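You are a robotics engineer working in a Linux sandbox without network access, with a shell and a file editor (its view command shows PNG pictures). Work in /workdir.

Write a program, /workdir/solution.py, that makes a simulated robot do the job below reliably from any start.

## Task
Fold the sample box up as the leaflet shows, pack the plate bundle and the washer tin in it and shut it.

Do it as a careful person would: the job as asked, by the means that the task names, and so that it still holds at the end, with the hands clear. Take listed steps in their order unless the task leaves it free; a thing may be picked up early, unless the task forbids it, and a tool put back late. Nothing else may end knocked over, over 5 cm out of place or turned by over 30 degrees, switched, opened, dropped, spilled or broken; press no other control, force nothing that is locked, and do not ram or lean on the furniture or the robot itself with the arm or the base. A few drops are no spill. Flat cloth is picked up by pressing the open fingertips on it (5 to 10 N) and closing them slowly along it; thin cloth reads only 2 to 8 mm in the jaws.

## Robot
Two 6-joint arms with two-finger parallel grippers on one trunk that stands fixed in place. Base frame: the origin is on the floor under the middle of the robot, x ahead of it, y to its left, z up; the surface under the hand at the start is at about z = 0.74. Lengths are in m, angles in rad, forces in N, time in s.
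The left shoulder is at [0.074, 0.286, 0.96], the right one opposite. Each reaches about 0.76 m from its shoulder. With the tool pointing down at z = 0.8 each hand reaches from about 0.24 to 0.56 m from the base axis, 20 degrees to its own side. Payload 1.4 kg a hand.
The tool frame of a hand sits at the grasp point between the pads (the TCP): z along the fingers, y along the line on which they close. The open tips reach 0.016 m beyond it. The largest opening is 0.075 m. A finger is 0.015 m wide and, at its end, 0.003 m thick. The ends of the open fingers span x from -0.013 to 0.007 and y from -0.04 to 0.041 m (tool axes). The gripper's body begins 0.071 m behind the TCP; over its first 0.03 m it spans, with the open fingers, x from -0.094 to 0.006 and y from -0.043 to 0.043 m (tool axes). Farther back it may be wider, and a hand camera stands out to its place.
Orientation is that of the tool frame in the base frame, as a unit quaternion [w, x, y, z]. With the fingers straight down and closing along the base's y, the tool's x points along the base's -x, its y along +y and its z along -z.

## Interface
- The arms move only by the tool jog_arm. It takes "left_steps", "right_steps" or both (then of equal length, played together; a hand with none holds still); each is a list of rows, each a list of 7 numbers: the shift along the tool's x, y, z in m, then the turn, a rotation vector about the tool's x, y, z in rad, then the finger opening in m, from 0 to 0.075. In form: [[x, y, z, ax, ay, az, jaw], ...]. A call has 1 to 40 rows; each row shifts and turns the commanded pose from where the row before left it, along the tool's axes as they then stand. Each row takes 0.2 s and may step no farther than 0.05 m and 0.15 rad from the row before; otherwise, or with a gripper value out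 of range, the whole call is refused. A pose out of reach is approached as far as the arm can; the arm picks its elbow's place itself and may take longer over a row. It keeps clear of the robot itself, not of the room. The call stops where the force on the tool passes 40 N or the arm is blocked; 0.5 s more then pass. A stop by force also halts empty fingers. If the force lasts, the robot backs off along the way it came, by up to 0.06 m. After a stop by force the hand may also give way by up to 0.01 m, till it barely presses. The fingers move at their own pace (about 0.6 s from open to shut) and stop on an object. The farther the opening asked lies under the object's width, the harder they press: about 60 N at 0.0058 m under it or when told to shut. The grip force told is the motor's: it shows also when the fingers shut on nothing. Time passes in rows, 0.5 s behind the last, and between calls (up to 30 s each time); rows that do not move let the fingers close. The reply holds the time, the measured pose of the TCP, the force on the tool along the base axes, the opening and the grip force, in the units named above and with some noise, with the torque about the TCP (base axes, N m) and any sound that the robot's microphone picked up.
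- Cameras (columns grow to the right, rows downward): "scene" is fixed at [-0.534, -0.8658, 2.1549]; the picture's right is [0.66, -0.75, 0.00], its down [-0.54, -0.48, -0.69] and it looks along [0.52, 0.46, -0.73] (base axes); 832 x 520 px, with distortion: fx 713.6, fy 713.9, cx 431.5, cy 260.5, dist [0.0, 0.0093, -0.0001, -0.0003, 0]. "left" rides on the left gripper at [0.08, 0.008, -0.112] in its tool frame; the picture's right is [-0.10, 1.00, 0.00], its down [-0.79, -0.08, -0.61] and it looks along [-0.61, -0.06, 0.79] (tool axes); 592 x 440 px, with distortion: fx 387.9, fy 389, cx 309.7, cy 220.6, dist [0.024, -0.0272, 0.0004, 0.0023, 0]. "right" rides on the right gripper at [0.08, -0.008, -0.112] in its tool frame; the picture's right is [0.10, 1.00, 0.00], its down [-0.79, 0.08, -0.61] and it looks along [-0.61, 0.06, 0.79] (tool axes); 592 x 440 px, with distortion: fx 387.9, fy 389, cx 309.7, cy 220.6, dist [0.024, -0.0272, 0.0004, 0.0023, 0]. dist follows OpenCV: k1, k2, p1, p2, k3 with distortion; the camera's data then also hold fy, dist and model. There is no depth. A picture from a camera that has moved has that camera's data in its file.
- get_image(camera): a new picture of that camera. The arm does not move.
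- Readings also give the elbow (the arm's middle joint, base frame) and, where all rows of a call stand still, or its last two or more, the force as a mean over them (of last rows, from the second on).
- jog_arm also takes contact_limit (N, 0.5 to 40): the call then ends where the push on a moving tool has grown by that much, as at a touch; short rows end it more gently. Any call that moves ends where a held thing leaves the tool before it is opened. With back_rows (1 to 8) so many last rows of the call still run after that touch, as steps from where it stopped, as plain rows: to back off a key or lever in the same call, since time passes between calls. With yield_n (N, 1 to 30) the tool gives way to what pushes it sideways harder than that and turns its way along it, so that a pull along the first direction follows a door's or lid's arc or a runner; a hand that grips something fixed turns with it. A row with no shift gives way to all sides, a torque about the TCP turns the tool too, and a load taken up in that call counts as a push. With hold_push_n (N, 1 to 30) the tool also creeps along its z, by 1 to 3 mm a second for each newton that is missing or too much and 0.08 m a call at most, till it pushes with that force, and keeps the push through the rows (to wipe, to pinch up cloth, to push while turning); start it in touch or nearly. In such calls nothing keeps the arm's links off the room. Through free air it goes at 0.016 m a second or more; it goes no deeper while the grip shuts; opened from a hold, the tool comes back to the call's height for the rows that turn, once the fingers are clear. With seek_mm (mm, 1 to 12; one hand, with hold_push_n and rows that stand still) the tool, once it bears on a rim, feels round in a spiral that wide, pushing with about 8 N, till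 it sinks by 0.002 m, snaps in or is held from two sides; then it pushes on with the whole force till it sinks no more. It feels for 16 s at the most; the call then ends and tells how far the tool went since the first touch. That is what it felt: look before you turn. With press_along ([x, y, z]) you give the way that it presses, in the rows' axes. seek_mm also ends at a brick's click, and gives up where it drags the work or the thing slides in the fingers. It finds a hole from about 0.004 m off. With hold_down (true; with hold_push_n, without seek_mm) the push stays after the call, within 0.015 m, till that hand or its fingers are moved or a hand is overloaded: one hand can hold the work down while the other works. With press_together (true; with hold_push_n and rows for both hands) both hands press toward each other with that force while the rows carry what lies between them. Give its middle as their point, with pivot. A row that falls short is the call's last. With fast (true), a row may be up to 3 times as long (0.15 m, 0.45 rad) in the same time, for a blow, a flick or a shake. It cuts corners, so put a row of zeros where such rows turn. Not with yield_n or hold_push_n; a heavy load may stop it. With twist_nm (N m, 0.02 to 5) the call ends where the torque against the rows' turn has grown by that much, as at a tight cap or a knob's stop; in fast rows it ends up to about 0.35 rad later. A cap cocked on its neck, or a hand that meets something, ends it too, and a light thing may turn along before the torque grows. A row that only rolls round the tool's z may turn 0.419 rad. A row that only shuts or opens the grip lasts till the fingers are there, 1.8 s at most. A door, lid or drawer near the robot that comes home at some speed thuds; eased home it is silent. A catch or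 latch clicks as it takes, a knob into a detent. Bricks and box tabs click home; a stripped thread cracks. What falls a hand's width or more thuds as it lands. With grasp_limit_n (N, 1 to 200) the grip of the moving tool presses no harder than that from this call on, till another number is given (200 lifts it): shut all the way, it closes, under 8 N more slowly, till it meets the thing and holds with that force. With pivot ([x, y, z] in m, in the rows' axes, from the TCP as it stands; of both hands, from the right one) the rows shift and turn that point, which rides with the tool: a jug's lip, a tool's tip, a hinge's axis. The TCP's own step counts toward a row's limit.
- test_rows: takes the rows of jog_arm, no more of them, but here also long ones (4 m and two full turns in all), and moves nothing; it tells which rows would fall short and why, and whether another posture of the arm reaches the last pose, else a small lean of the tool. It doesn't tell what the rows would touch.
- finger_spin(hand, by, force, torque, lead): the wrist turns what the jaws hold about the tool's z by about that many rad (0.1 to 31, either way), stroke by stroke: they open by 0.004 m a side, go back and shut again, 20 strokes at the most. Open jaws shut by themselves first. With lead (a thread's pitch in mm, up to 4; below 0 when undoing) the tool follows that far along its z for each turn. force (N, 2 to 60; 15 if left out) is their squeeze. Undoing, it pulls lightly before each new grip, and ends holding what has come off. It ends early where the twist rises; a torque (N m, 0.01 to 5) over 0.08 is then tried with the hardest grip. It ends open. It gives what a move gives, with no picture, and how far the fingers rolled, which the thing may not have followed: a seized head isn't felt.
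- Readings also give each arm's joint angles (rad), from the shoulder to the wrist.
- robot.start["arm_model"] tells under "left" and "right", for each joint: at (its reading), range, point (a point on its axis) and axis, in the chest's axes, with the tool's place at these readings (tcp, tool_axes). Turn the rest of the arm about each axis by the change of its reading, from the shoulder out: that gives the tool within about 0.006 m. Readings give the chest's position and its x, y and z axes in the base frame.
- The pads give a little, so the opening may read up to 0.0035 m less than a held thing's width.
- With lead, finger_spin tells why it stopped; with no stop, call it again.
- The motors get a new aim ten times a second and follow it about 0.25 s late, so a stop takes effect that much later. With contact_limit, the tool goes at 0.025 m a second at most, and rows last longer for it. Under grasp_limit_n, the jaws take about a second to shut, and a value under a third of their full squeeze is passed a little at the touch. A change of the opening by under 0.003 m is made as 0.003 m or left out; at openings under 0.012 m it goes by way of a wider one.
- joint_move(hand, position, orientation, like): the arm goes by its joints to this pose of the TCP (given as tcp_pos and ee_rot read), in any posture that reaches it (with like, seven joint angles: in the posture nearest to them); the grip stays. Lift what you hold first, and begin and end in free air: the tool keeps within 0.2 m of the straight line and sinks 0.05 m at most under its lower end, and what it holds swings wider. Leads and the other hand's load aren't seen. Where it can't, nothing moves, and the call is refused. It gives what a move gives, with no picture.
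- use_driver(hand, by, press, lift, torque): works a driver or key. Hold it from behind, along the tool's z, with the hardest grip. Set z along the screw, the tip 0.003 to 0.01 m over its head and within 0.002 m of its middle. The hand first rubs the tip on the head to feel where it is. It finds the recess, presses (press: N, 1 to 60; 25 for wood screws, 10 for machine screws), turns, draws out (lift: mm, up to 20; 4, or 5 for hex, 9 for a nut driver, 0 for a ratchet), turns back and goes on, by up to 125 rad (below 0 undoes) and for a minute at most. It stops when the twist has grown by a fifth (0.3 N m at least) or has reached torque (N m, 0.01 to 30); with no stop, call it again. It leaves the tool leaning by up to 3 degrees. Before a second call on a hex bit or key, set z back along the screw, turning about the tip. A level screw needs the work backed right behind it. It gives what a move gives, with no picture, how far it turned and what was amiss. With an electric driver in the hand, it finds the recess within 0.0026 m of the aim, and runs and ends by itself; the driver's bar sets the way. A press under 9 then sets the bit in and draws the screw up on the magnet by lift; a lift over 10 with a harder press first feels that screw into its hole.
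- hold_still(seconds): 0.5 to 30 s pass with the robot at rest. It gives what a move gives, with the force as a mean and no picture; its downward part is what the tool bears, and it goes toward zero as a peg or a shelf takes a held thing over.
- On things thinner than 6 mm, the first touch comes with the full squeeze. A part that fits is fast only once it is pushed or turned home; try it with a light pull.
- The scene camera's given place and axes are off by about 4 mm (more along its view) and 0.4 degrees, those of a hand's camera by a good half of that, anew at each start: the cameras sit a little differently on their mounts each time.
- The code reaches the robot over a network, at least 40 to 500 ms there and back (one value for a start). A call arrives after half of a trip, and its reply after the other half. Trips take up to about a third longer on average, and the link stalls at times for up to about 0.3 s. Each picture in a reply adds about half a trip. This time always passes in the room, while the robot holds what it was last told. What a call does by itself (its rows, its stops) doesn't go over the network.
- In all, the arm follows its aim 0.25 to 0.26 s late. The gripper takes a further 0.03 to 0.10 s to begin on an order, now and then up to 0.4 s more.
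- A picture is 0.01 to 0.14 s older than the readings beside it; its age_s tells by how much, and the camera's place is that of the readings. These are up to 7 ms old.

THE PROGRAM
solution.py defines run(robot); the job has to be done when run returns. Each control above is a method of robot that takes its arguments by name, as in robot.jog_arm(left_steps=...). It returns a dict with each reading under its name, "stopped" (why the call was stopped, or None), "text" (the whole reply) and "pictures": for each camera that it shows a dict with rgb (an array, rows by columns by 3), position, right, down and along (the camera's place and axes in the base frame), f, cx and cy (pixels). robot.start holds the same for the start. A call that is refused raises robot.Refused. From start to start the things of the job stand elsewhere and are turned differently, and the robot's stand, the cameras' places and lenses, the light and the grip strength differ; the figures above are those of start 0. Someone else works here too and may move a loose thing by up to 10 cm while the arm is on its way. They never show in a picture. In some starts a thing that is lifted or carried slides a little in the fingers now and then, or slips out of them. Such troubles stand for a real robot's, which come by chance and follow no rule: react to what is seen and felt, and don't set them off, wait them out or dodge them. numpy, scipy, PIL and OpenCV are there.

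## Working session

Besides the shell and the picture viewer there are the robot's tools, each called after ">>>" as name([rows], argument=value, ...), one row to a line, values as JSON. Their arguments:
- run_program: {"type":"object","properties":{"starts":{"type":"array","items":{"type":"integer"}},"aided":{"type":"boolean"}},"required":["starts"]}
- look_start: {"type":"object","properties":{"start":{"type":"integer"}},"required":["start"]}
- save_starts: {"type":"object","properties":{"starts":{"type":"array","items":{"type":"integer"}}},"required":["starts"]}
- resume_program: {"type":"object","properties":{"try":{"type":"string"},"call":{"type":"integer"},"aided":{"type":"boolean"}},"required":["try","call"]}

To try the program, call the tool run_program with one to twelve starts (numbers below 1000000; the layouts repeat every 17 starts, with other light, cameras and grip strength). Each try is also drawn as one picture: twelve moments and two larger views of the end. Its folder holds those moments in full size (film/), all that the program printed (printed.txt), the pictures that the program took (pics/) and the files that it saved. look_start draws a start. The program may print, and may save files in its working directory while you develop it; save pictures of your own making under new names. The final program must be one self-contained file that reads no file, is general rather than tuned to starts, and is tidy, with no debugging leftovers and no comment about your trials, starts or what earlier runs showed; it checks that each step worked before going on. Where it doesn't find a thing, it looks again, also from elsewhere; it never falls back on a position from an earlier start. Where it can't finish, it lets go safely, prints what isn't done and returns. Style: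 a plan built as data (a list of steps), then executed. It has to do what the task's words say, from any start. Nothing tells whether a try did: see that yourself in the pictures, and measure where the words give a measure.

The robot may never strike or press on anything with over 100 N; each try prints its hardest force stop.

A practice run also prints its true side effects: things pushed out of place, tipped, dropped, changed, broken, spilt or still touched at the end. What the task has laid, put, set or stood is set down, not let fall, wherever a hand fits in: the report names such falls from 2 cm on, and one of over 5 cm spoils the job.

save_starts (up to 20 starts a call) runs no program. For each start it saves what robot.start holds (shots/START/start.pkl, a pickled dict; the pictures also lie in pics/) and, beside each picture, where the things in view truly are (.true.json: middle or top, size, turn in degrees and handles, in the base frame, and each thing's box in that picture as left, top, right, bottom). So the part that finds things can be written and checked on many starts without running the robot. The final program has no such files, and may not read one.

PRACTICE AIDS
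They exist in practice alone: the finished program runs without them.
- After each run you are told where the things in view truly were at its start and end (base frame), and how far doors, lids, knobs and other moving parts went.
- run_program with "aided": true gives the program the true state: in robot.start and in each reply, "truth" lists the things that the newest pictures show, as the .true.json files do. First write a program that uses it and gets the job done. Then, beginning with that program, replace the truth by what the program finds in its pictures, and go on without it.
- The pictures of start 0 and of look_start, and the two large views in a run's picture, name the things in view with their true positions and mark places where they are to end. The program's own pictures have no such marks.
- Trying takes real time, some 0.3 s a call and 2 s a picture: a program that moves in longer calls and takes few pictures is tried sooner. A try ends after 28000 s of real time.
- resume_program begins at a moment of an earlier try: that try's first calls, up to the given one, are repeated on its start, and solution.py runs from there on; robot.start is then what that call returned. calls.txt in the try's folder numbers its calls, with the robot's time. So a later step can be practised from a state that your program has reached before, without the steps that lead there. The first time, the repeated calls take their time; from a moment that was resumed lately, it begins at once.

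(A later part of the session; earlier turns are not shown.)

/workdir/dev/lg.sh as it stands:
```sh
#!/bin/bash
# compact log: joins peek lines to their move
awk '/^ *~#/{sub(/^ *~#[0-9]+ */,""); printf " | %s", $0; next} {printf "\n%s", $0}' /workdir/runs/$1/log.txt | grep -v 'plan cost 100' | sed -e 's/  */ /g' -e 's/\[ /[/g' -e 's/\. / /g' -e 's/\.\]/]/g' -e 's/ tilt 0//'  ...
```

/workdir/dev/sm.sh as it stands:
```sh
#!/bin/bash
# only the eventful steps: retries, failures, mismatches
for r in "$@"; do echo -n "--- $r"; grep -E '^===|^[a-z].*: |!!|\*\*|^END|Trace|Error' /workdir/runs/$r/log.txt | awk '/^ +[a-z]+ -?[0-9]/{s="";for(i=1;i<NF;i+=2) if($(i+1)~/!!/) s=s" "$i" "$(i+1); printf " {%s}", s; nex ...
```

>>> run_program(starts=[15,3,6,14])

```text
start 15: the program ran to its end; ended at 546 s after 177 calls; force stops 1, the hardest at 40 N; side effects: none; picture: runs/088_start15/film.png
truly, at the start (base frame, m): sample box middle [0.326, 0.072, 0.741], turned -3.0 degrees; plate bundle middle [0.261, -0.228, 0.748], turned -57.0 degrees; sample box inside top [0.326, 0.074, 0.743], turned -3.0 degrees; washer tin middle [0.406, -0.211, 0.748], turned -77.0 degrees; sample box back wall middle [0.332, 0.181, 0.741], turned to -0.0 degrees (shut 90.0, open 0.0); sample box left side middle [0.212, 0.079, 0.741], turned to -0.0 degrees (shut 90.0, open 0.0); sample box right side middle [0.44, 0.065, 0.741], turned to -0.0 degrees (shut 90.0, open 0.0); sample box front wall middle [0.32, -0.037, 0.741], turned to -0.0 degrees (shut 90.0, open 0.0); sample box inner wall middle [0.316, -0.098, 0.741], turned to 0.0 degrees (shut 90.0, open 0.0); sample box left back ear middle [0.218, 0.186, 0.741], turned to 0.0 degrees (shut 90.0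, open 0.0); sample box wall top middle [0.318, -0.068, 0.741], turned to -0.0 degrees (shut 90.0, open 0.0); sample box right back ear middle [0.446, 0.173, 0.741], turned to 0.0 degrees (shut 90.0, open 0.0); sample box left front ear middle [0.206, -0.029, 0.741], turned to -0.0 degrees (shut 90.0, open 0.0); sample box right front ear middle [0.433, -0.042, 0.741], turned to -0.0 degrees (shut 90.0, open 0.0); sample box lid middle [0.338, 0.285, 0.741], turned to 0.0 degrees (shut 90.0, open 0.0); folding leaflet middle [0.588, 0.147, 0.873], turned -96.0 degrees
truly, at the end (base frame, m): sample box middle [0.34, -0.111, 0.753], turned 11.0 degrees; plate bundle middle [0.362, -0.41, 0.748], turned -58.0 degrees; sample box inside top [0.34, -0.109, 0.755], turned 11.0 degrees; washer tin middle [0.51, -0.319, 0.748], turned -77.0 degrees; folded work shirt middle [0.34, 0.646, 0.769], turned -89.0 degrees; sample box inner wall middle [0.374, -0.278, 0.755], turned to 0.0 degrees (shut 90.0, open 0.0); sample box wall top middle [0.368, -0.248, 0.754], turned to 0.0 degrees (shut 90.0, open 0.0); sample box left front ear middle [0.25, -0.238, 0.769], turned to 0.0 degrees (shut 90.0, open 0.0); sample box front wall middle [0.362, -0.218, 0.754], turned to 1.3 degrees (shut 90.0, open 0.0); sample box lid flap middle [0.28, 0.196, 0.762], turned to 0.4 degrees (shut 90.0, open 0.0); sample box right front ear middle [0.472, -0.194, 0.743], turned to 0.1 degrees (shut 90.0, open 0.0); sample box left side middle [0.229, -0.133, 0.769], turned to 1.3 degrees (shut 90.0, open 0.0)
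truly, parts that move: sample box back wall turns from 90 (shut) to 0 (open) degrees: -0 at the start, -0 to 13.7 on the way, 1.4 at the end; sample box left side turns from 90 (shut) to 0 (open) degrees: -0 at the start, -0 to 8.2 on the way, 1.3 at the end; sample box right side turns from 90 (shut) to 0 (open) degrees: -0 at the start, -0 to 41.6 on the way, 9.9 at the end; sample box front wall turns from 90 (shut) to 0 (open) degrees: -0 at the start, -0 to 2.2 on the way, 1.3 at the end; sample box inner wall turns from 90 (shut) to 0 (open) degrees: 0 at the start, 0 to 0 on the way, 0 at the end; sample box left back ear turns from 90 (shut) to 0 (open) degrees: 0 at the start, 0 to 0.2 on the way, 0.2 at the end; sample box wall top turns from 90 (shut) to 0 (open) degrees: -0 at the start, -0 to -0 on the way, 0 at the end; sample box right back ear turns from 90 (shut) to 0 (open) degrees: 0 at the start, 0 to 0.2 on the way, 0.2 at the end
END crack the far side

start 3: the program ran to its end; ended at 1056 s after 373 calls; force stops 0; side effects: none; picture: runs/088_start3/film.png
truly, at the start (base frame, m): sample box middle [0.407, -0.065, 0.741], turned 42.0 degrees; plate bundle middle [0.365, -0.323, 0.748], turned 16.0 degrees; sample box inside top [0.406, -0.063, 0.743], turned 42.0 degrees; washer tin middle [0.517, -0.332, 0.748], turned -102.0 degrees; folded work shirt middle [0.44, 0.496, 0.769], turned -89.0 degrees; folded work shirt middle [0.457, 0.501, 0.749], turned -91.0 degrees; sample box right lid wing middle [0.337, 0.165, 0.741], turned to 0.0 degrees (shut 90.0, open 0.0); sample box lid flap middle [0.196, 0.166, 0.741], turned to 0.0 degrees (shut 90.0, open 0.0); sample box lid middle [0.263, 0.093, 0.741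], turned to -0.0 degrees (shut 90.0, open 0.0); sample box right back ear middle [0.419, 0.092, 0.741], turned to 0.0 degrees (shut 90.0, open 0.0); top tool cabinet drawer middle [-0.15, -0.767, 0.872], slid to 0.0 (shut 0.0, open 0.375); sample box back wall middle [0.333, 0.016, 0.741], turned to -0.0 degrees (shut 90.0, open 0.0); sample box left lid wing middle [0.185, 0.025, 0.741], turned to 0.0 degrees (shut 90.0, open 0.0); second tool cabinet drawer middle [-0.15, -0.767, 0.779], slid to 0.0 (shut 0.0, open 0.375)
truly, at the end (base frame, m): sample box middle [0.422, -0.097, 0.741], turned 1.0 degrees; folded work shirt middle [0.44, 0.496, 0.769], turned -89.0 degrees; sample box wall top middle [0.424, -0.175, 0.797], turned to 90.1 degrees (shut 90.0, open 0.0); sample box front wall middle [0.424, -0.179, 0.769], turned to 89.5 degrees (shut 90.0, open 0.0); sample box inner wall middle [0.424, -0.172, 0.769], turned to 89.2 degrees (shut 90.0, open 0.0); sample box lid flap middle [0.423, -0.167, 0.767], turned to 85.3 degrees (shut 90.0, open 0.0)
truly, parts that move: sample box right lid wing turns from 90 (shut) to 0 (open) degrees: 0 at the start, -0.1 to 172 on the way, 102.3 at the end; sample box lid flap turns from 90 (shut) to 0 (open) degrees: 0 at the start, 0 to 118.3 on the way, 85.3 at the end; sample box lid turns from 90 (shut) to 0 (open) degrees: -0 at the start, -1.5 to 94.5 on the way, 94.5 at the end; sample box right back ear turns from 90 (shut) to 0 (open) degrees: 0 at the start, -10.8 to 151.7 on the way, 83.9 at the end; top tool cabinet drawer slides from 0 (shut) to 375 (open) mm: 0 at the start, 0 to 0 on the way, 0 at the end; sample box back wall turns from 90 (shut) to 0 (open) degrees: -0 at the start, -1.9 to 90.4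 on the way, 87.9 at the end; sample box left lid wing turns from 90 (shut) to 0 (open) degrees: 0 at the start, 0 to 172 on the way, 102.1 at the end; second tool cabinet drawer slides from 0 (shut) to 375 (open) mm: 0 at the start, 0 to 0 on the way, 0 at the end
END None

start 6: the program ran to its end; ended at 1118 s after 407 calls; force stops 0; side effects: none; picture: runs/088_start6/film.png
truly, at the start (base frame, m): sample box middle [0.387, 0.093, 0.741], turned 145.0 degrees; plate bundle middle [0.295, -0.389, 0.748], turned 17.0 degrees; sample box inside top [0.386, 0.092, 0.743], turned 145.0 degrees; washer tin middle [0.393, -0.365, 0.748], turned -52.0 degrees; folded work shirt middle [0.39, 0.496, 0.769], turned -89.0 degrees; folded work shirt middle [0.407, 0.501, 0.749], turned -91.0 degrees; sample box right front ear middle [0.357, 0.247, 0.741], turned to -0.0 degrees (shut 90.0, open 0.0); sample box left lid wing middle [0.346, -0.143, 0.741], turned to 0.0 degrees (shut 90.0, open 0.0); sample box lid flap middle [0.206, -0.161, 0.741], turned to 0.0 degrees (shut 90.0, open 0.0); sample box right side middle [0.294, 0.16, 0.741], turned to -0.0 degrees (shut 90.0, open 0.0); sample box lid middle [0.264, -0.08, 0.741], turned to -0.0 degrees (shut 90.0, open 0.0); sample box inner wall middle [0.486, 0.233, 0.741], turned to -0.0 degrees (shut 90.0, open 0.0); sample box wall top middle [0.469, 0.208, 0.741], turned to -0.0 degrees (shut 90.0, open 0.0); sample box front wall middle [0.451, 0.183, 0.741], turned to -0.0 degrees (shut 90.0, open 0.0); sample box left back ear middle [0.418, -0.06, 0.741], turned to 0.0 degrees (shut 90.0, open 0.0); sample box back wall middle [0.324, 0.004, 0.741], turned to -0.0 degrees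 (shut 90.0, open 0.0)
truly, at the end (base frame, m): sample box middle [0.413, 0.101, 0.741], turned -178.0 degrees; folded work shirt middle [0.39, 0.496, 0.769], turned -89.0 degrees; folded work shirt middle [0.407, 0.501, 0.749], turned -91.0 degrees; sample box wall top middle [0.411, 0.179, 0.797], turned to 82.4 degrees (shut 90.0, open 0.0); sample box front wall middle [0.41, 0.183, 0.769], turned to 89.5 degrees (shut 90.0, open 0.0); sample box inner wall middle [0.411, 0.176, 0.77], turned to 96.7 degrees (shut 90.0, open 0.0); blue work shirt middle [0.738, -0.437, 0.788], its own corners (two of the hem, then the upper outer ends) [[0.644, -0.446, 0.748], [0.748, -0.418, 0.746], [0.657, -0.566, 0.756], [0.669, -0.378, 0.745]], the middle of its top edge [0.848, -0.47, 0.748], 12% lying open
truly, parts that move: sample box right front ear turns from 90 (shut) to 0 (open) degrees: -0 at the start, -13.3 to 157.1 on the way, 89.6 at the end; sample box left lid wing turns from 90 (shut) to 0 (open) degrees: 0 at the start, 0 to 172 on the way, 102.4 at the end; sample box lid flap turns from 90 (shut) to 0 (open) degrees: 0 at the start, 0 to 113.8 on the way, 85.3 at the end; sample box right side turns from 90 (shut) to 0 (open) degrees: -0 at the start, -0 to 141.1 on the way, 90 at the end; sample box lid turns from 90 (shut) to 0 (open) degrees: -0 at the start, -1.2 to 94.6 on the way, 94.6 at the end; sample box inner wall turns from 90 (shut) to 0 (open) degrees: -0 at the start, -0 to 123.4 on the way, 96.7 at the end; sample box wall top turns from 90 (shut) to 0 (open) degrees: -0 at the start, -0 to 87.8 on the way, 82.4 at the end; sample box front wall turns from 90 (shut) to 0 (open) degrees: -0 at the start, -0.1 to 90.5 on the way, 89.5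 at the end
END None

start 14: the program ran to its end; ended at 1076 s after 389 calls; force stops 0; side effects: none; picture: runs/088_start14/film.png
truly, at the start (base frame, m): sample box middle [0.487, 0.222, 0.741], turned 161.0 degrees; plate bundle middle [0.425, -0.236, 0.748], turned 11.0 degrees; sample box inside top [0.487, 0.221, 0.743], turned 161.0 degrees; washer tin middle [0.516, -0.222, 0.748], turned -92.0 degrees; sample box lid flap middle [0.388, -0.074, 0.741], turned to 0.0 degrees (shut 90.0, open 0.0); folded work shirt middle [0.49, 0.596, 0.769], turned -89.0 degrees; folded work shirt middle [0.507, 0.601, 0.749], turned -91.0 degrees; sample box right front ear middle [0.414, 0.361, 0.741], turned to -0.0 degrees (shut 90.0, open 0.0); sample box lid middle [0.419, 0.02, 0.741], turned to 0.0 degrees (shut 90.0, open 0.0); sample box left lid wing middle [0.516, -0.016, 0.741], turned to 0.0 degrees (shut 90.0, open 0.0); sample box right lid wing middle [0.32, 0.05, 0.741], turned to 0.0 degrees (shut 90.0, open 0.0); sample box inner wall middle [0.542, 0.384, 0.741], turned to -0.0 degrees (shut 90.0, open 0.0); sample box wall top middle [0.532, 0.355, 0.741], turned to -0.0 degrees (shut 90.0, open 0.0); sample box right side middle [0.379, 0.259, 0.741], turned to -0.0 degrees (shut 90.0, open 0.0); sample box front wall middle [0.522, 0.326, 0.741], turned to -0.0 degrees (shut 90.0, open 0.0); sample box back wall middle [0.453, 0.119, 0.741], turned to -0.0 degrees (shut 90.0, open 0.0)
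truly, at the end (base frame, m): folded work shirt middle [0.49, 0.596, 0.769], turned -89.0 degrees; folded work shirt middle [0.507, 0.601, 0.749], turned -91.0 degrees; ear defenders middle [0.1, -0.8, 1.001], turned 170.0 degrees; sample box wall top middle [0.408, 0.178, 0.797], turned to 90.2 degrees (shut 90.0, open 0.0); sample box front wall middle [0.408, 0.181, 0.769], turned to 89.5 degrees (shut 90.0, open 0.0)
truly, parts that move: sample box lid flap turns from 90 (shut) to 0 (open) degrees: 0 at the start, 0 to 113.9 on the way, 85.3 at the end; sample box right front ear turns from 90 (shut) to 0 (open) degrees: -0 at the start, -13.8 to 153.9 on the way, 89.6 at the end; sample box lid turns from 90 (shut) to 0 (open) degrees: 0 at the start, -1.3 to 94.5 on the way, 94.5 at the end; sample box left lid wing turns from 90 (shut) to 0 (open) degrees: 0 at the start, 0 to 172 on the way, 102.2 at the end; sample box right lid wing turns from 90 (shut) to 0 (open) degrees: 0 at the start, 0 to 172 on the way, 102.1 at the end; sample box inner wall turns from 90 (shut) to 0 (open) degrees: -0 at the start, -0 to 104.3 on the way, 89.1 at the end; sample box wall top turns from 90 (shut) to 0 (open) degrees: -0 at the start, -0 to 96 on the way, 90.2 at the end; sample box right side turns from 90 (shut) to 0 (open) degrees: -0 at the start, -0.1 to 141.4 on the way, 89.7 at the end
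END None
```

```bash
cd /workdir && dev/sm.sh 088_start15 088_start3 088_start6 088_start14; W=170 dev/lg.sh 088_start15 | grep -v "^ fit" | sed -n '/crack the far side attempt 0/,$p' | head -90
```

```text
--- 088_start15
#50 113s slide blank into reach | !! #61 stopped in row 17 (left hand): the force on the tool passed its limit at 40 N (the  | an arm was stopped: stopped in row 17 (left hand): the force on the tool passed its limit 
#74 157s slide blank into reach attempt 1
#95 209s crack far side | the box is not to be made out | the box is not to be made out | the box is not to be made out | the box is not to be made out | the box is not to be made out | END crack the far side 545s
--- 088_start3
#277 784s crack near wing | the box is not to be made out
#301 844s fold near wing in attempt 1
#363 1021s shut lid | END None 1056s
--- 088_start6
#165 416s roll front wall over | !! #182 stopped in row 13 (left hand): the held thing left the tool; the commanded pose is
#198 487s roll front wall over attempt 1 | ** #205 right hand out of reach, approached as far as the arm can: row 2 (row 2: the arm w | an arm was stopped: out of reach
#214 521s roll front wall over attempt 2
#265 669s crack flap attempt 1
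#362 1003s pack plate bundle attempt 1
#398 1087s shut lid | END None 1118s
--- 088_start14
#39 67s move washer tin aside | the fingers missed the washer tin
#54 90s move washer tin aside attempt 1
#206 517s crack front wall attempt 1
#327 937s pack plate bundle | !! #334 stopped in row 6 (right hand): the held thing left the tool; the commanded pose is | an arm was stopped: stopped in row 6 (right hand): the held thing left the tool; the comma
#343 962s pack plate bundle attempt 1
#380 1046s shut lid | END None 1076s
=== #95 209s crack the far side attempt 0
 plan cost 5.4 option 1 of 4 {'r': ([0.0, 0.39, -0.92], [0.0, 0.92, 0.39]), 'l': ([0.0, -0.48, -0.88], [0.0, 0.88, -0.48])} at [345 -110] 0.7s
 plan cost 0.0 option 0 of 12 {'r': ([0.0, 0.0, -1.0], [0.0, -1.0, -0.0]), 'l': ([-0.0, 0.0, -1.0], [0.7, -0.71, -0.0])} at [330.8 -109.2] 0.4s
 #99 r aim [-24.8 -51.5 73 ] miss [-0.3 -1 2.3] F [-0.8 -0.8 -0.3] w49.9
 #99 l aim [22.5 214.8 73 ] miss [0.8 0.2 0.3] F [-0 0.3 0.1] w49.9
 #102 228s cpu28 base [337.4 -110.8 9.1] err None tilt None
 
 plan cost 0.0 option 0 of 12 {'r': ([-0.0, 0.0, -1.0], [0.7, -0.71, -0.0]), 'l': ([0.0, -0.0, -1.0], [0.0, 1.0, -0.0])} at [337.4 -110.8] 0.5s
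 #106 r aim [-14.2 -50.4 73 ] miss [0.1 0.1 1.6] F [0.2 0.3 -0.3] w49.9
 #106 l aim [10.8 218.7 73 ] miss [0 2.1 -0.3] F [-0.4 0 -1 ] w49.9
 #109 242s cpu30 base [342.3 -110 11.5] err None tilt None
 
 plan cost 10.0 option 1 of 4 {'r': ([0.06, 0.56, -0.83], [0.08, 0.82, 0.56]), 'l': ([0.0, -0.48, -0.88], [0.0, 0.88, -0.48])} at [342.3 -110 ] 0.7s
 #114 l aim [-107.5 -30 4 ] miss [0.6 -1.1 1.9] F [-0.8 -0.8 16.5] w30.0
 #115 r aim [150.8 -30 4.4] miss [-0.7 -0.5 0.5] F [0.7 -1.5 3 ] w44.9
 #116 r aim [141.8 -30 4.9] miss [2.4 -1.4 0.2] F [5.7 -0.4 0.1] w45.4
 #118 r aim [78.8 -30 164.1] miss [-1.7 -0.9 -1 ] F [7.1 -0.7 2.5] w45.4
 #120 r aim [148.5 -30 119.7] miss [-0.3 0.5 2 ] F [0 0 0.2] w45.0
 #121 l aim [-107.5 -30 74 ] miss [1 2.1 -1.6] F [0.5 -0.1 -0.2] w30.0
 #130 314s cpu83 base [342.5 -109.7 11.4] err None tilt None
 fs 14
crack the far side: the box is not to be made out
 #141 363s cpu117 base [342.5 -109.7 11.4] err None tilt None
 fs 14
crack the far side: the box is not to be made out
 #152 419s cpu164 base [342.5 -109.7 11.4] err None tilt None
 fs 14
crack the far side: the box is not to be made out
 #163 473s cpu209 base [342.5 -109.7 11.4] err None tilt None
 fs 14
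crack the far side: the box is not to be made out
 #174 526s cpu233 base [342.5 -109.7 11.4] err None tilt None
 fs 14
crack the far side: the box is not to be made out
END crack the far side 545s
```

```bash
cd /workdir && cat src/09_strokes.py
```

```text
# ---------------------------------------------------------------- strokes
# A crease holds about 0.2 N m and springs back to six tenths of how far it was bent, so each is overfolded and held.
# No finger gets under a flat panel, so each is first cracked: held down while the rest of the blank is tipped up.

LEANS = np.arange(-0.7, 0.75, 0.1)
SLOW = 0.0035
HEEL = np.array([-0.094, 0, -0.071])
WALL = 0.0096


def on_panel(shape, name, along, out, depth=0.0):
    """A point of a panel, given from its crease's middle: along +x or +y, outward, and toward the inner face."""
    panel = PANELS[name]
    return apply(panel_poses(shape)[name], panel.hinge + along * np.abs(crease_axis(name)) + out * panel.out + depth * Z)


def panel_ways(shape, name):
    """The way toward a panel's far edge, and the way it moves when folded on."""
    R = panel_poses(shape)[name][:3, :3]
    return R @ PANELS[name].out, R @ Z


def stances(closing, leans=LEANS, swivels=(0,), cants=(0,)):
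    """Tool orientations that close along a level way: leaning in the fingers' plane, swivelled about the
    upright and canted sideways, each either way round, with how far they are from upright."""
    way, lean, swivel, cant = grid((1, -1), leans, swivels, cants).T[..., None]
    found = rot(swivel * Z) @ frame(-Z + 0 * way, np.cross(Z, closing) * way) @ rot(lean * Y) @ rot(cant * X)
    return found, (0.5 * lean ** 2 + 2 * cant ** 2 + 8 * swivel ** 2 * (np.ptp(swivels) < 1))[:, 0]


def edge_stances(out):
    found, costs = stances(out, swivels=(-0.1, 0, 0.1))
    return found, costs + 30 * np.maximum(0, found[:, 2, 0] - 0.35)


def any_stances():
    return stances(X, swivels=np.arange(0, 3.1, 0.26))


def above(key, height):
    return key._replace(point=key.point + height * Z, force=NONE, step=0.02, then=0)


def landing(key, height=0.07):
    """Keys that set the fingers down gently at a key."""
    return [above(key, height), above(key, 0.01), key._replace(force=NONE, step=SLOW, then=0), key]


def holding(point, panel, shape, force=22, jaw=0.05):
    """Presses a panel on the table with the open fingers, while the box takes this shape."""
    keys = landing(Key(np.r_[point[:2], CARD], jaw, -force * Z))
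    return Stroke(keys[:-1] + [keys[-1]._replace(shape=shape)], *any_stances(), (panel,), [keys[2], keys[0]])


def pinching(shape, wall, along, force):
    """Pinches a wall, sets it upright and presses the box down by it."""
    upright, thick, wide = {**shape, wall: 90}, *((WALL, 0.04) if wall == 'front wall' else (CARD, 0.06))
    key = Key(on_panel(upright, wall, along, width(wall) - 0.022, (thick - CARD) / 2), wide)
    shut = key._replace(jaw=thick - 0.002, shape=upright)
    keys = [above(key, 0.065), key, key._replace(jaw=0.03), key._replace(jaw=0.018), shut, shut, shut._replace(force=-force * Z)]
    return Stroke(keys, *stances(PANELS[wall].out), FRONT if wall == 'front wall' else (wall,), [shut, key._replace(jaw=0.04), above(key._replace(jaw=0.04), 0.065)])


def prying(shape, name, edge, along, end):
    """Cracks a crease of the flat blank: tips the blank up by a finger pressed against the opposite edge."""
    axis, out, length = crease_axis(edge), PANELS[edge].out, width(edge)

    def bent(angle):
        return {**shape, name: angle, edge: 0, 'held': name}

    def key(angle, reach, force, step, then=0):
        point = on_panel(bent(angle), edge, along, reach, -CARD / 2)
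        return Key(point, 0.045, force, out, (0.6 * np.radians(angle) - 0.15) * axis, bent(angle), step, then)

    def lifting(share, lift, step, then=0):
        outward, onward = panel_ways(bent(share * end), edge)
        return key(share * end, length, -6 * outward + lift * onward, step, then)

    keys = landing(key(0, length + 0.009, -3 * Z, 0.02, FEEL)) + [key(0, length, -2 * Z - 6 * out, 0.005, 0.5)]
    keys += [lifting(0.08, 0.5, 0.003), lifting(0.35, 2, 0.007), lifting(0.7, 2, 0.007), lifting(1, 2, 0.007, 7),
             lifting(0.7, 0.6, 0.012), lifting(0.4, 0, 0.012), key(0.35 * end, length + 0.015, NONE, 0.012)]
    return (Stroke(keys + [above(keys[-1], 0.05)], *edge_stances(out), (edge, 'base')),
            holding(on_panel(bent(0), name, along, 0.021), name, bent(end), jaw=0.03))


def hoisting(shape, name, handle, along, spot, end):
    """Cracks a crease: tips the box up by a side that stands."""
    def bent(angle):
        return {**shape, name: angle, 'held': name}

    def grip(angle, depth=0.024):
        return on_panel(bent(angle), handle, along, width(handle) - depth)

    def key(share, jaw, pull=0.0, depth=0.024, step=0.008, then=0):
        angle = share * end
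        way = (grip(angle + 1) - grip(angle)) / np.radians(1)
        turn = panel_poses(bent(angle))[handle][:3, :3] @ rot(-np.pi / 2 * crease_axis(handle))
        return Key(grip(angle, depth), jaw, pull * (0.25 * way / (way @ way) + 0.4 * Z), NONE, rotvec(turn), bent(angle), step, then)

    keys = [key(0, 0.04, depth=-0.04, step=0.02), key(0, 0.04, step=0.02), key(0, 0.001), key(0, 0.001),
            key(0.35, 0.001, 1), key(0.7, 0.001, 1), key(1, 0.001, 0.7, then=7), key(0.65, 0.001, 0.3), key(0.3, 0.001),
            key(0.3, 0.04), key(0.3, 0.04), key(0.3, 0.04, depth=-0.04, step=0.02)]
    found, costs = stances(PANELS[handle].out)
    return (Stroke(keys, found, costs + max(38 - end, 0) / 2 + max(42 - end, 0) / 8, (handle,)),
            holding(on_panel(bent(0), name, *spot), name, bent(end), 20, 0.03))


def sweep_keys(bent, name, along, angles, lever, lean, jaws, finger, depth=0.013):
    """A finger goes under a cracked panel's edge and leads it through these angles, reaching so deep past the edge."""
    axis, out, keys = crease_axis(name), PANELS[name].out, []
    for angle in angles:
        outward, onward = panel_ways(bent(angle), name)
        rise = np.arctan2(outward[2], outward @ out) % (2 * np.pi)
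        tilt = np.interp(rise, [1.6, 2.2], [lean, 0])
        way = -outward if rise + tilt > np.pi / 2 else rot(-tilt * axis) @ -Z
        point = on_panel(bent(angle), name, along, width(name), -CARD / 2) + np.interp(rise, [0.4, 1, 1.5], [0.008, 0.014, depth]) * way
        push = np.interp(rise, [0.55, 1.1], [max(0.2 / lever, 3.6), 0])
        torque = (0.125 + 0.12 * angle / 135) * np.interp(angle / angles[0], [1, 1.7], [0.3, 1])
        key = Key(np.maximum(point, [-1, -1, 0]), np.interp(angle, *jaws), torque / lever * onward - push * outward, finger * out, -tilt * axis, bent(angle), 0.007)
        if not keys and angle < 40:
            keys = landing(key._replace(point=point * [1, 1, 0] + 0.012 * out, force=-2 * Z, step=0.02, then=FEEL))
            key = key._replace(point=point * [1, 1, 0] + 0.001 * Z, force=-push * out, step=0.005)
        elif not keys:
            beside = key._replace(point=point + 0.012 * out)
            keys = [above(beside, 0.06), above(beside, 0)]
        keys.append(key)
    return keys


def sweeping(shape, name, along, end, press, depth):
    """Folds a cracked panel over, presses on it and lets it come back."""
    start = max(shape[name], 5)
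    keys = sweep_keys(lambda angle: {**shape, name: angle}, name, along, np.r_[start, np.linspace(start + 10, end, 11)],
                      width(name), 0.2, ([70, 125], [0.045, 0.02]), 1, depth)
    last = keys[-1]._replace(then=8)
    back = [key._replace(force=NONE) for key in keys[-1:-4:-1]]
    keys += [last._replace(force=-press * (Z + 0.25 * PANELS[name].out)) if press else last] + back + [above(back[-1], 0.06)]
    return Stroke(keys, *edge_stances(PANELS[name].out), (name, PANELS[name].parent))


def tucking(shape, ear, span, end=150):
    """Turns an ear of a standing side inward with the narrow edge of the shut fingers, low down; over this span of
    its angles the hand turns with it."""
    side = PANELS[ear].parent
    upward, along = np.sign(crease_axis(ear) @ PANELS[side].out), -0.017 * PANELS[side].out[0]

    def key(angle, force=0.0, depth=-0.0055, then=0):
        bent = {**shape, ear: angle}
        point = np.minimum(on_panel(bent, ear, along, 0.043, depth), [1, 1, 0.016])
        turn = np.radians(np.clip(angle, *span) - 90) * upward * Z
        return Key(point, 0.0, force * panel_ways(bent, ear)[1] * [1, 1, 0], NONE, turn, bent, 0.01, then)

    start = min(shape[ear], 90)
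    first, last = key(start, depth=-0.028), key(0.58 * end, depth=-0.014)
    keys = [above(first, 0.06), first] + [key(angle, 3 if angle < 45 else 1.2) for angle in np.linspace(start + 10, end, 9)[:-1]]
    keys += [key(end, 1.2, then=2), last, above(last, 0.06)]
    found, costs = stances(X, np.arange(-2, 3) * 0.15, np.arange(-2, 3) * 0.2, (-0.15, 0, 0.15, 0.3, -0.3))
    fingers = (rot(first.tilt) @ found)[:, :, 2]
    leading = [fingers @ PANELS[side].out * -1, fingers @ PANELS[ear].out * -1]
    costs = costs + sum(3 * np.maximum(0, 0.003 * span[0] - lead) for lead in leading) + 1 - np.ptp(span) / 102
    ahead = found[:, :, 0] @ PANELS[ear].out < 0
    return Stroke(keys, found[ahead], costs[ahead], (ear, side))


ROLL_PAUSE = -7


def rolling(shape, way):
    """Lifts the front wall by the inner wall's edge and rolls that over and down, till both lie between the fingers.
    A wall that has been rolled before and has sprung back is caught between the fingers from above."""
    def bent(angle):
        bend = max(angle - 90, 0) / 2
        return {**shape, 'front wall': angle - 2 * bend, 'wall top': bend, 'inner wall': bend}

    def key(point, jaw, force, state):
        return Key(np.r_[0.042 * way, point], jaw, np.array(force, float), Y, NONE, state, 0.007)

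    def over(state, force, away=0.0):
        return key(on_panel(state, 'inner wall', 0, 0.037, -CARD / 2 - away)[1:], 0.055, force, state)

    def astride(angle, push, away=0.0):
        state = {**shape, 'front wall': angle}
        return key(on_panel(state, 'front wall', 0, 0.044, -CARD / 2)[1:] + [0.045 - away, 0], 0.045, push * (Y - Z), state)

    start = sum(shape[name] for name in FRONT)
    if start < 70:
        keys = sweep_keys(bent, 'inner wall', 0.042 * way, np.r_[max(start, 6), np.linspace(start + 10, 90, 6)], 0.117, 0.45, ([25, 80], [0, 0.055]), -1)
    elif start < 120:
        keys = [above(over(shape, NONE, 0.015), 0.06), over(shape, NONE, 0.015), over(shape, (0, 1.5, -1))]
    else:
        first = astride(shape['front wall'], 1, 0.012)
        keys = [above(first, 0.08), first] + [astride(angle, 3.5) for angle in np.linspace(shape['front wall'], 90, 4)]
    keys += [over(bent(angle), force) for angle, force in ((120, (0, 3, -1.7)), (140, (0, 2.4, -3)), (160, (0, 1.5, -4.2))) if start < min(angle - 20, 120)]
    keys += [key(point, jaw, force, bent(angle)) for angle, point, jaw, force in (
        (180, (-0.039, min(0.058, keys[-1].point[2])), 0.055, (0, 0, -5.5)), (200, (-0.041, 0.042), 0.05, (0, -1, -6)),
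        (230, (-0.044, 0.025), 0.044, (0, -2, -6)), (240, (-0.052, 0.018), 0.036, (0, -1, -3)), (245, (-0.061, 0.014), 0.03, NONE))]
    free = key((-0.063, 0.02), 0.03, NONE, bent(270))
    found, costs = stances(Y, (-0.35, 0.35), (-0.08, 0, 0.08))
    used = (found[:, 2, 0] > 0) & (found[:, 0, 0] * way > 0)
    return Stroke(keys + [free, above(free, 0.07)], found[used], costs[used], FRONT + ('near front ear', 'far front ear'))


def latching(shape):
    """Presses the inner wall's two tabs home."""
    keys = []
    for x in (0.035, -0.035):
        key = Key(np.array([x, -0.0775, 0.059]), 0.0, -25 * Z, shape=shape)
        keys += [above(key, 0.035), key._replace(force=-3 * Z, step=0.005), key._replace(then=0.5), key._replace(force=NONE), above(key, 0.035)]
    return Stroke(keys, *stances(Y), FRONT)


def tipped(shape, angle, draw=0.0):
    """The shape with the tray tipped over its back edge, and drawn toward its front."""
    return {**shape, 'held': 'base', 'back wall': max(shape['back wall'], angle), 'moved': pose(p=-draw * Y) @ bending('back wall', -angle)}


def tilting(shape, along, start, top, draw):
    """Turns the tray over its back edge by a side, up to an angle and down onto its base. Once the lid lies on the
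    table, that folds the back wall. To spare the wrist, the box is drawn toward its front for that."""
    def key(angle, drawn=0.0, jaw=0.001, depth=0.027, step=0.006):
        bent = tipped(shape, angle, drawn)
        return Key(on_panel(bent, 'near side', along, width('near side') - depth), jaw, NONE, NONE, np.radians(top / 2 - angle) * X, bent, step)

    def pressing(angle, onward):
        return key(angle, draw)._replace(force=np.interp(angle, [0, 45, 90], [1, 2, 5]) * (onward * Y - Z))

    keys = [key(start, 0, 0.04, -0.04, 0.02), key(start, 0, 0.04, step=0.02), key(start), key(start), key(start, draw)]
    if top > start:
        keys += [pressing(angle, 0.3) for angle in np.linspace(start, top, 6)[1:-1]] + [pressing(top, 0.3)._replace(then=6)]
    keys += [pressing(angle, 0) for angle in np.linspace(top, 0, 5)[1:]] + [key(0), key(0, 0, 0.04), key(0, 0, 0.04), key(0, 0, 0.04, -0.04, 0.02)]
    return Stroke(keys, *stances(X, LEANS / 1.4), ('near side',))


def rocking(shape, spot, laid):
    """Presses the raised lid onto the table, which rocks the box over its back edge; it then takes the shape laid."""
    hold = holding(np.array(spot), 'lid', laid, jaw=0.035)
    arc = [Key(apply(panel_poses(bent)['lid'], np.r_[spot, CARD + 0.006]), 0.035, shape=bent, step=0.005)
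           for bent in (tipped(shape, share * shape['back wall']) for share in (0, 0.35, 0.7))]
    arc.insert(0, above(arc[0], 0.05)._replace(shape=shape))
    return hold._replace(keys=arc + [key._replace(shape=laid) for key in hold.keys[2:]], leave=hold.leave[:1] + arc[::-1])


def lid_at(shape, angle):
    """The shape with the lid turned this far from the table: the back wall goes first."""
    lid = max(shape['lid'], angle - 90)
    return {**shape, 'back wall': angle - lid, 'lid': lid}


def lid_key(shape, angle, push=None):
    """The shut fingers lead the lid near its front edge."""
    bent = lid_at(shape, angle)
    outward, onward = panel_ways(bent, 'lid')
    tilt = np.interp(angle, [90, 130], [0.3, 0])
    way = -outward if np.radians(angle) + tilt > np.pi / 2 else rot(-tilt * X) @ -Z
    point = on_panel(bent, 'lid', 0.025, width('lid') + CARD / 2, -CARD / 2) + np.interp(angle, [120, 150], [0.022, 0.035]) * way
    push = np.interp(angle, [80, 100, 150], [0.8, 1.6, 1.2]) if push is None else push
    return Key(point + 0.003 * Y * (angle < 150), 0.0, push * onward - np.interp(angle, [30, 70], [1.5, 0]) * outward, NONE, -tilt * X, bent, 0.012)


def shutting(shape):
    """One hand leads the lid down while the other pushes the flap in behind the front wall."""
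    def flap_key(angle, flap, push, away=0.0):
        bent = {**lid_at(shape, angle), 'flap': flap}
        return Key(on_panel(bent, 'flap', -0.02, 0.031, -0.0035 - away), 0.0, push * panel_ways(bent, 'flap')[1], NONE, NONE, bent, 0.008)

    loose = max(shape['flap'], 58)
    steps = [(135, loose, 0, 0.045), (150, loose, 0, 0.025), (150, loose, 0, 0.003), (152, 85, 2), (154, 106, 4), (159, 106, 4), (164, 106, 4), (167, 106, 4)]
    start = min(shape['back wall'] + shape['lid'], 122)
    lid = [lid_key(shape, angle) for angle in np.linspace(start, 124, 2 + int((124 - start) / 11))]
    behind = lid[0]._replace(point=lid[0].point + 0.02 * Y)
    lid, flap = [above(behind, 0.08), above(behind, 0)] + lid, [flap_key(*step) for step in steps]
    flap = [flap[0]._replace(shape=key.shape, step=0.02) for key in lid] + flap
    lid += [lid_key(shape, step[0]) for step in steps] + [lid_key(shape, *step) for step in ((169, 2), (175, 2.5), (180, 3), (180, 5), (180, 0))]
    lid.append(above(lid[-1], 0.06))
    away = [flap[-1]._replace(point=flap[-1].point + shift, force=NONE) for shift in ([0, -0.02, 0.012], [0, -0.04, 0.03])]
    flap += [away[min(i, 1)]._replace(shape={**key.shape, 'flap': 90}) for i, key in enumerate(lid[len(flap):])]
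    slopes, swings, rolls = grid((0.7, 0.8, 0.9), np.arange(-2, 3) * 0.25, np.arange(12) * np.pi / 6).T[..., None]
    pokes = frame(np.sin(slopes) * (rot(swings * Z) @ Y) - np.cos(slopes) * Z, Z) @ rot(rolls * Z)
    return (Stroke([key._replace(shape=other.shape) for key, other in zip(lid, flap)], *stances(Y, swivels=(-0.2, 0, 0.2)), ('lid', 'flap')),
            Stroke(flap, pokes, ((slopes - 0.8) ** 2 + 0.5 * swings ** 2)[:, 0], ('base',)))


def dragging(shape, move, spot, force=9):
    """Slides the box by the fingers' friction on a flat panel; move is its new pose in its own frame."""
    start, turn = np.r_[spot, CARD], rotvec(move[:3, :3])
    way = unit(apply(move, start) - start)
    end = Key(apply(move, start) + 0.003 * way, 0.05, -force * Z, NONE, turn, {**shape, 'moved': move}, 0.008)
    keys, pull = landing(Key(start, 0.05, -force * Z)), force * (0.55 * way - Z)
    return Stroke(keys + [keys[-1]._replace(force=pull), end._replace(force=pull), end, above(end, 0.004), above(end, 0.07)], *any_stances(), ('base', 'lid'))


def towing(shape, move):
    """Slides the tray by its front wall."""
    grip = pinching(shape, 'front wall', 0, 0)
    moved = [key._replace(point=apply(move, key.point), tilt=rotvec(move[:3, :3]), shape={**shape, 'moved': move}, step=0.008) for key in grip.leave]
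    return grip._replace(keys=grip.keys + moved, leave=())


def carrying(name, start, goal, turn, height):
    """Picks an item up at one place (x, y, yaw) and sets it down, turned by so much, at another."""
    item = ITEMS[name]
    pick = Key(np.r_[start[:2], 0.003], 0.075, NONE, NONE, -turn * Z, None, 0.006)
    put = Key(np.r_[goal[:2], height + 0.0035], 0.0, item.weight * Z, NONE, NONE, None, 0.004)
    loose = put._replace(jaw=item.across + 0.012, force=NONE)
    keys = [above(pick, 0.08), above(pick, 0.02), pick, above(pick, 0.08)._replace(jaw=0.0, force=put.force, step=0.012),
            above(put, 0.11)._replace(force=put.force), above(put, 0.012)._replace(force=put.force, step=0.012), put, loose, above(loose, 0.1)]
    return Stroke(keys, *stances(rot(goal[2] * Z) @ Y), (name,))
```

```bash
cd /workdir && W=170 dev/lg.sh 088_start15 | grep -v "^ fit" | sed -n '/slide the blank into reach attempt 0/,/crack the far side attempt 0/p' | head -70; ls runs/088_start15/film runs/088_start15/pics | tr '\n' ' '
```

```text
=== #50 113s slide the blank into reach attempt 0
 plan cost 0.0 option 0 of 12 {'r': ([-0.0, 0.0, -1.0], [0.96, -0.27, -0.0]), 'l': ([0.0, -0.0, -1.0], [-0.26, 0.97, -0.0])} at [328.3 75.9] 0.5s
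 #54 r aim [-5.9 -114.8 73 ] miss [-0.9 -0.7 -1.2] F [0.6 -0.3 -0.6] w49.9
 #54 l aim [6.1 154.9 73 ] miss [-0.5 -0.8 0.1] F [-1.3 -0.7 -1.2] w49.9
 #57 129s cpu17 base [329.5 30.8 -1.5] err None tilt None
 
 plan cost 0.0 option 0 of 12 {'r': ([-0.0, -0.0, -1.0], [0.52, 0.86, -0.0]), 'l': ([-0.0, -0.0, -1.0], [0.28, 0.96, -0.0])} at [329.5 30.8] 0.5s
 !! #61 stopped in row 17 (left hand): the force on the tool passed its limit at 40 N (the readings are from
slide the blank into reach: an arm was stopped: stopped in row 17 (left hand): the force on the tool passed its limit at 40 N (the readings are from after the stop); the 
 #66 l aim [2.4 199.6 34.3] miss [-0.8 0.5 0.5] F [-1.2 0.1 -0.4] w49.9
 #67 l aim [2.4 199.4 64.3] miss [-1.7 -0.3 0.8] F [0.6 0.2 1.1] w49.9
 #68 l aim [2.3 199.2 94.3] miss [-0.4 0.6 1.4] F [1.1 0.3 -0.1] w49.9
 #69 r aim [-4.7 -74 34.5] miss [0.3 0.6 -0.2] F [-0.2 0.4 -1.5] w49.9
 #70 r aim [-4.3 -74 64.5] miss [0.3 -0.5 -0.4] F [-0.3 0.1 -0.7] w49.9
 #71 r aim [-3.9 -73.9 94.5] miss [0.3 -0.2 0.2] F [0 0.5 -1 ] w49.9
 #74 157s cpu19 base [330.4 14.3 -1.5] err None tilt None
 
=== #74 157s slide the blank into reach attempt 1
 plan cost 0.0 option 0 of 12 {'r': ([-0.1, 0.0, -1.0], [0.99, -0.01, -0.1]), 'l': ([0.07, -0.07, -1.0], [0.7, -0.71, 0.1])} at [330.4 14.3] 0.5s
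 #78 r aim [-4.2 -115.1 73.2] miss [-1 0.1 0.1] F [-0.3 0.3 -1.3] w49.9
 #78 l aim [10.7 154.6 73.8] miss [0.6 -0.2 0.4] F [-0 -0.6 -1.2] w49.9
 #81 174s cpu21 base [327.9 -34.1 0.5] err None tilt None
 
 plan cost 0.1 option 0 of 12 {'r': ([-0.07, -0.07, -1.0], [-0.71, -0.69, 0.1]), 'l': ([-0.0, 0.0, -1.0], [0.86, -0.51, -0.0])} at [327.9 -34.1] 0.4s
 #85 r aim [-5.2 -128.8 73.8] miss [0.7 2.1 1.2] F [-0.7 1 0 ] w49.9
 #85 l aim [14.7 140.6 73 ] miss [-0.1 1.5 0.6] F [-1 -1 -1.1] w49.9
 #88 194s cpu22 base [330.5 -96.1 3.6] err None tilt None
 
 plan cost 0.1 option 0 of 12 {'r': ([0.09, -0.05, -1.0], [0.86, -0.5, 0.1]), 'l': ([0.1, -0.03, -1.0], [0.96, -0.27, 0.1])} at [330.5 -96.1] 0.5s
 #92 r aim [0.7 -66.8 73.8] miss [-1.1 -1.7 1.4] F [0.8 0.4 -0.5] w49.9
 #92 l aim [6.1 203.3 73.8] miss [0.6 1.2 0.6] F [-1.2 0.1 -1 ] w49.9
 #95 209s cpu24 base [330.8 -109.2 4.4] err None tilt None
 
=== #95 209s crack the far side attempt 0
runs/088_start15/film: 00_0s.png 01_28s.png 02_57s.png 03_81s.png 04_113s.png 05_135s.png 06_174s.png 07_210s.png 08_270s.png 09_346s.png 10_473s.png 11_546s.png  runs/088_start15/pics: 000_left.json 000_left.png 000_right.json 000_right.png 000_scene.json 000_scene.png 004_left.json 004_left.png 005_right.json 005_right.png 008_left.json 008_left.png 009_right.json 009_right.png 012_left.json 012_left.png 013_right.json 013_right.png 016_left.json 016_left.png 017_right.json 017_right.png 019_left.json 019_left.png 020_right.json 020_right.png 023_left.json 023_left.png 024_right.json 024_right.png 027_right.json 027_right.png 029_right.json 029_right.png 031_right.json 031_right.png 035_right.json 035_right.png 047_right.json 047_right.png 049_right.json 049_right.png 052_right.json 052_right.png 064_right.json 064_right.png 066_right.json 066_right.png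 067_left.json 067_left.png 072_right.json 072_right.png 073_left.json 073_left.png 076_right.json 076_right.png 077_left.json 077_left.png 092_right.json 092_right.png 093_left.json 093_left.png 096_right.json 096_right.png 097_left.json 097_left.png 101_right.json 101_right.png 102_left.json 102_left.png 104_right.json 104_right.png 105_left.json 105_left.png 109_right.json 109_right.png 110_left.json 110_left.png 113_right.json 113_right.png 114_left.json 114_left.png 117_right.json 117_right.png 118_left.json 118_left.png 121_right.json 121_right.png 122_left.json 122_left.png 126_right.json 126_right.png 127_left.json 127_left.png 129_right.json 129_right.png 130_left.json 130_left.png 134_right.json 134_right.png 135_left.json 135_left.png 139_right.json 139_right.png 140_left.json 140_left.png 152_right.json 152_right.png 153_left.json 153_left.png 155_right.json 155_right.png 156_left.json 156_left.png 159_right.json 159_right.png 160_left.json 160_left.png 165_right.json 165_right.png 166_left.json 166_left.png 168_right.json 168_right.png 169_left.json 169_left.png 171_right.json 171_right.png 172_left.json 172_left.png 177_right.json 177_right.png 178_left.json 178_left.png 180_right.json 180_right.png 181_left.json 181_left.png 184_right.json 184_right.png 185_left.json 185_left.png 190_right.json 190_right.png 191_left.json 191_left.png 193_right.json 193_right.png 194_left.json 194_left.png 197_right.json 197_right.png 198_left.json 198_left.png 203_right.json 203_right.png 204_left.json 204_left.png 206_right.json 206_right.png 207_left.json 207_left.png 209_right.json 209_right.png 210_left.json 210_left.png 
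```

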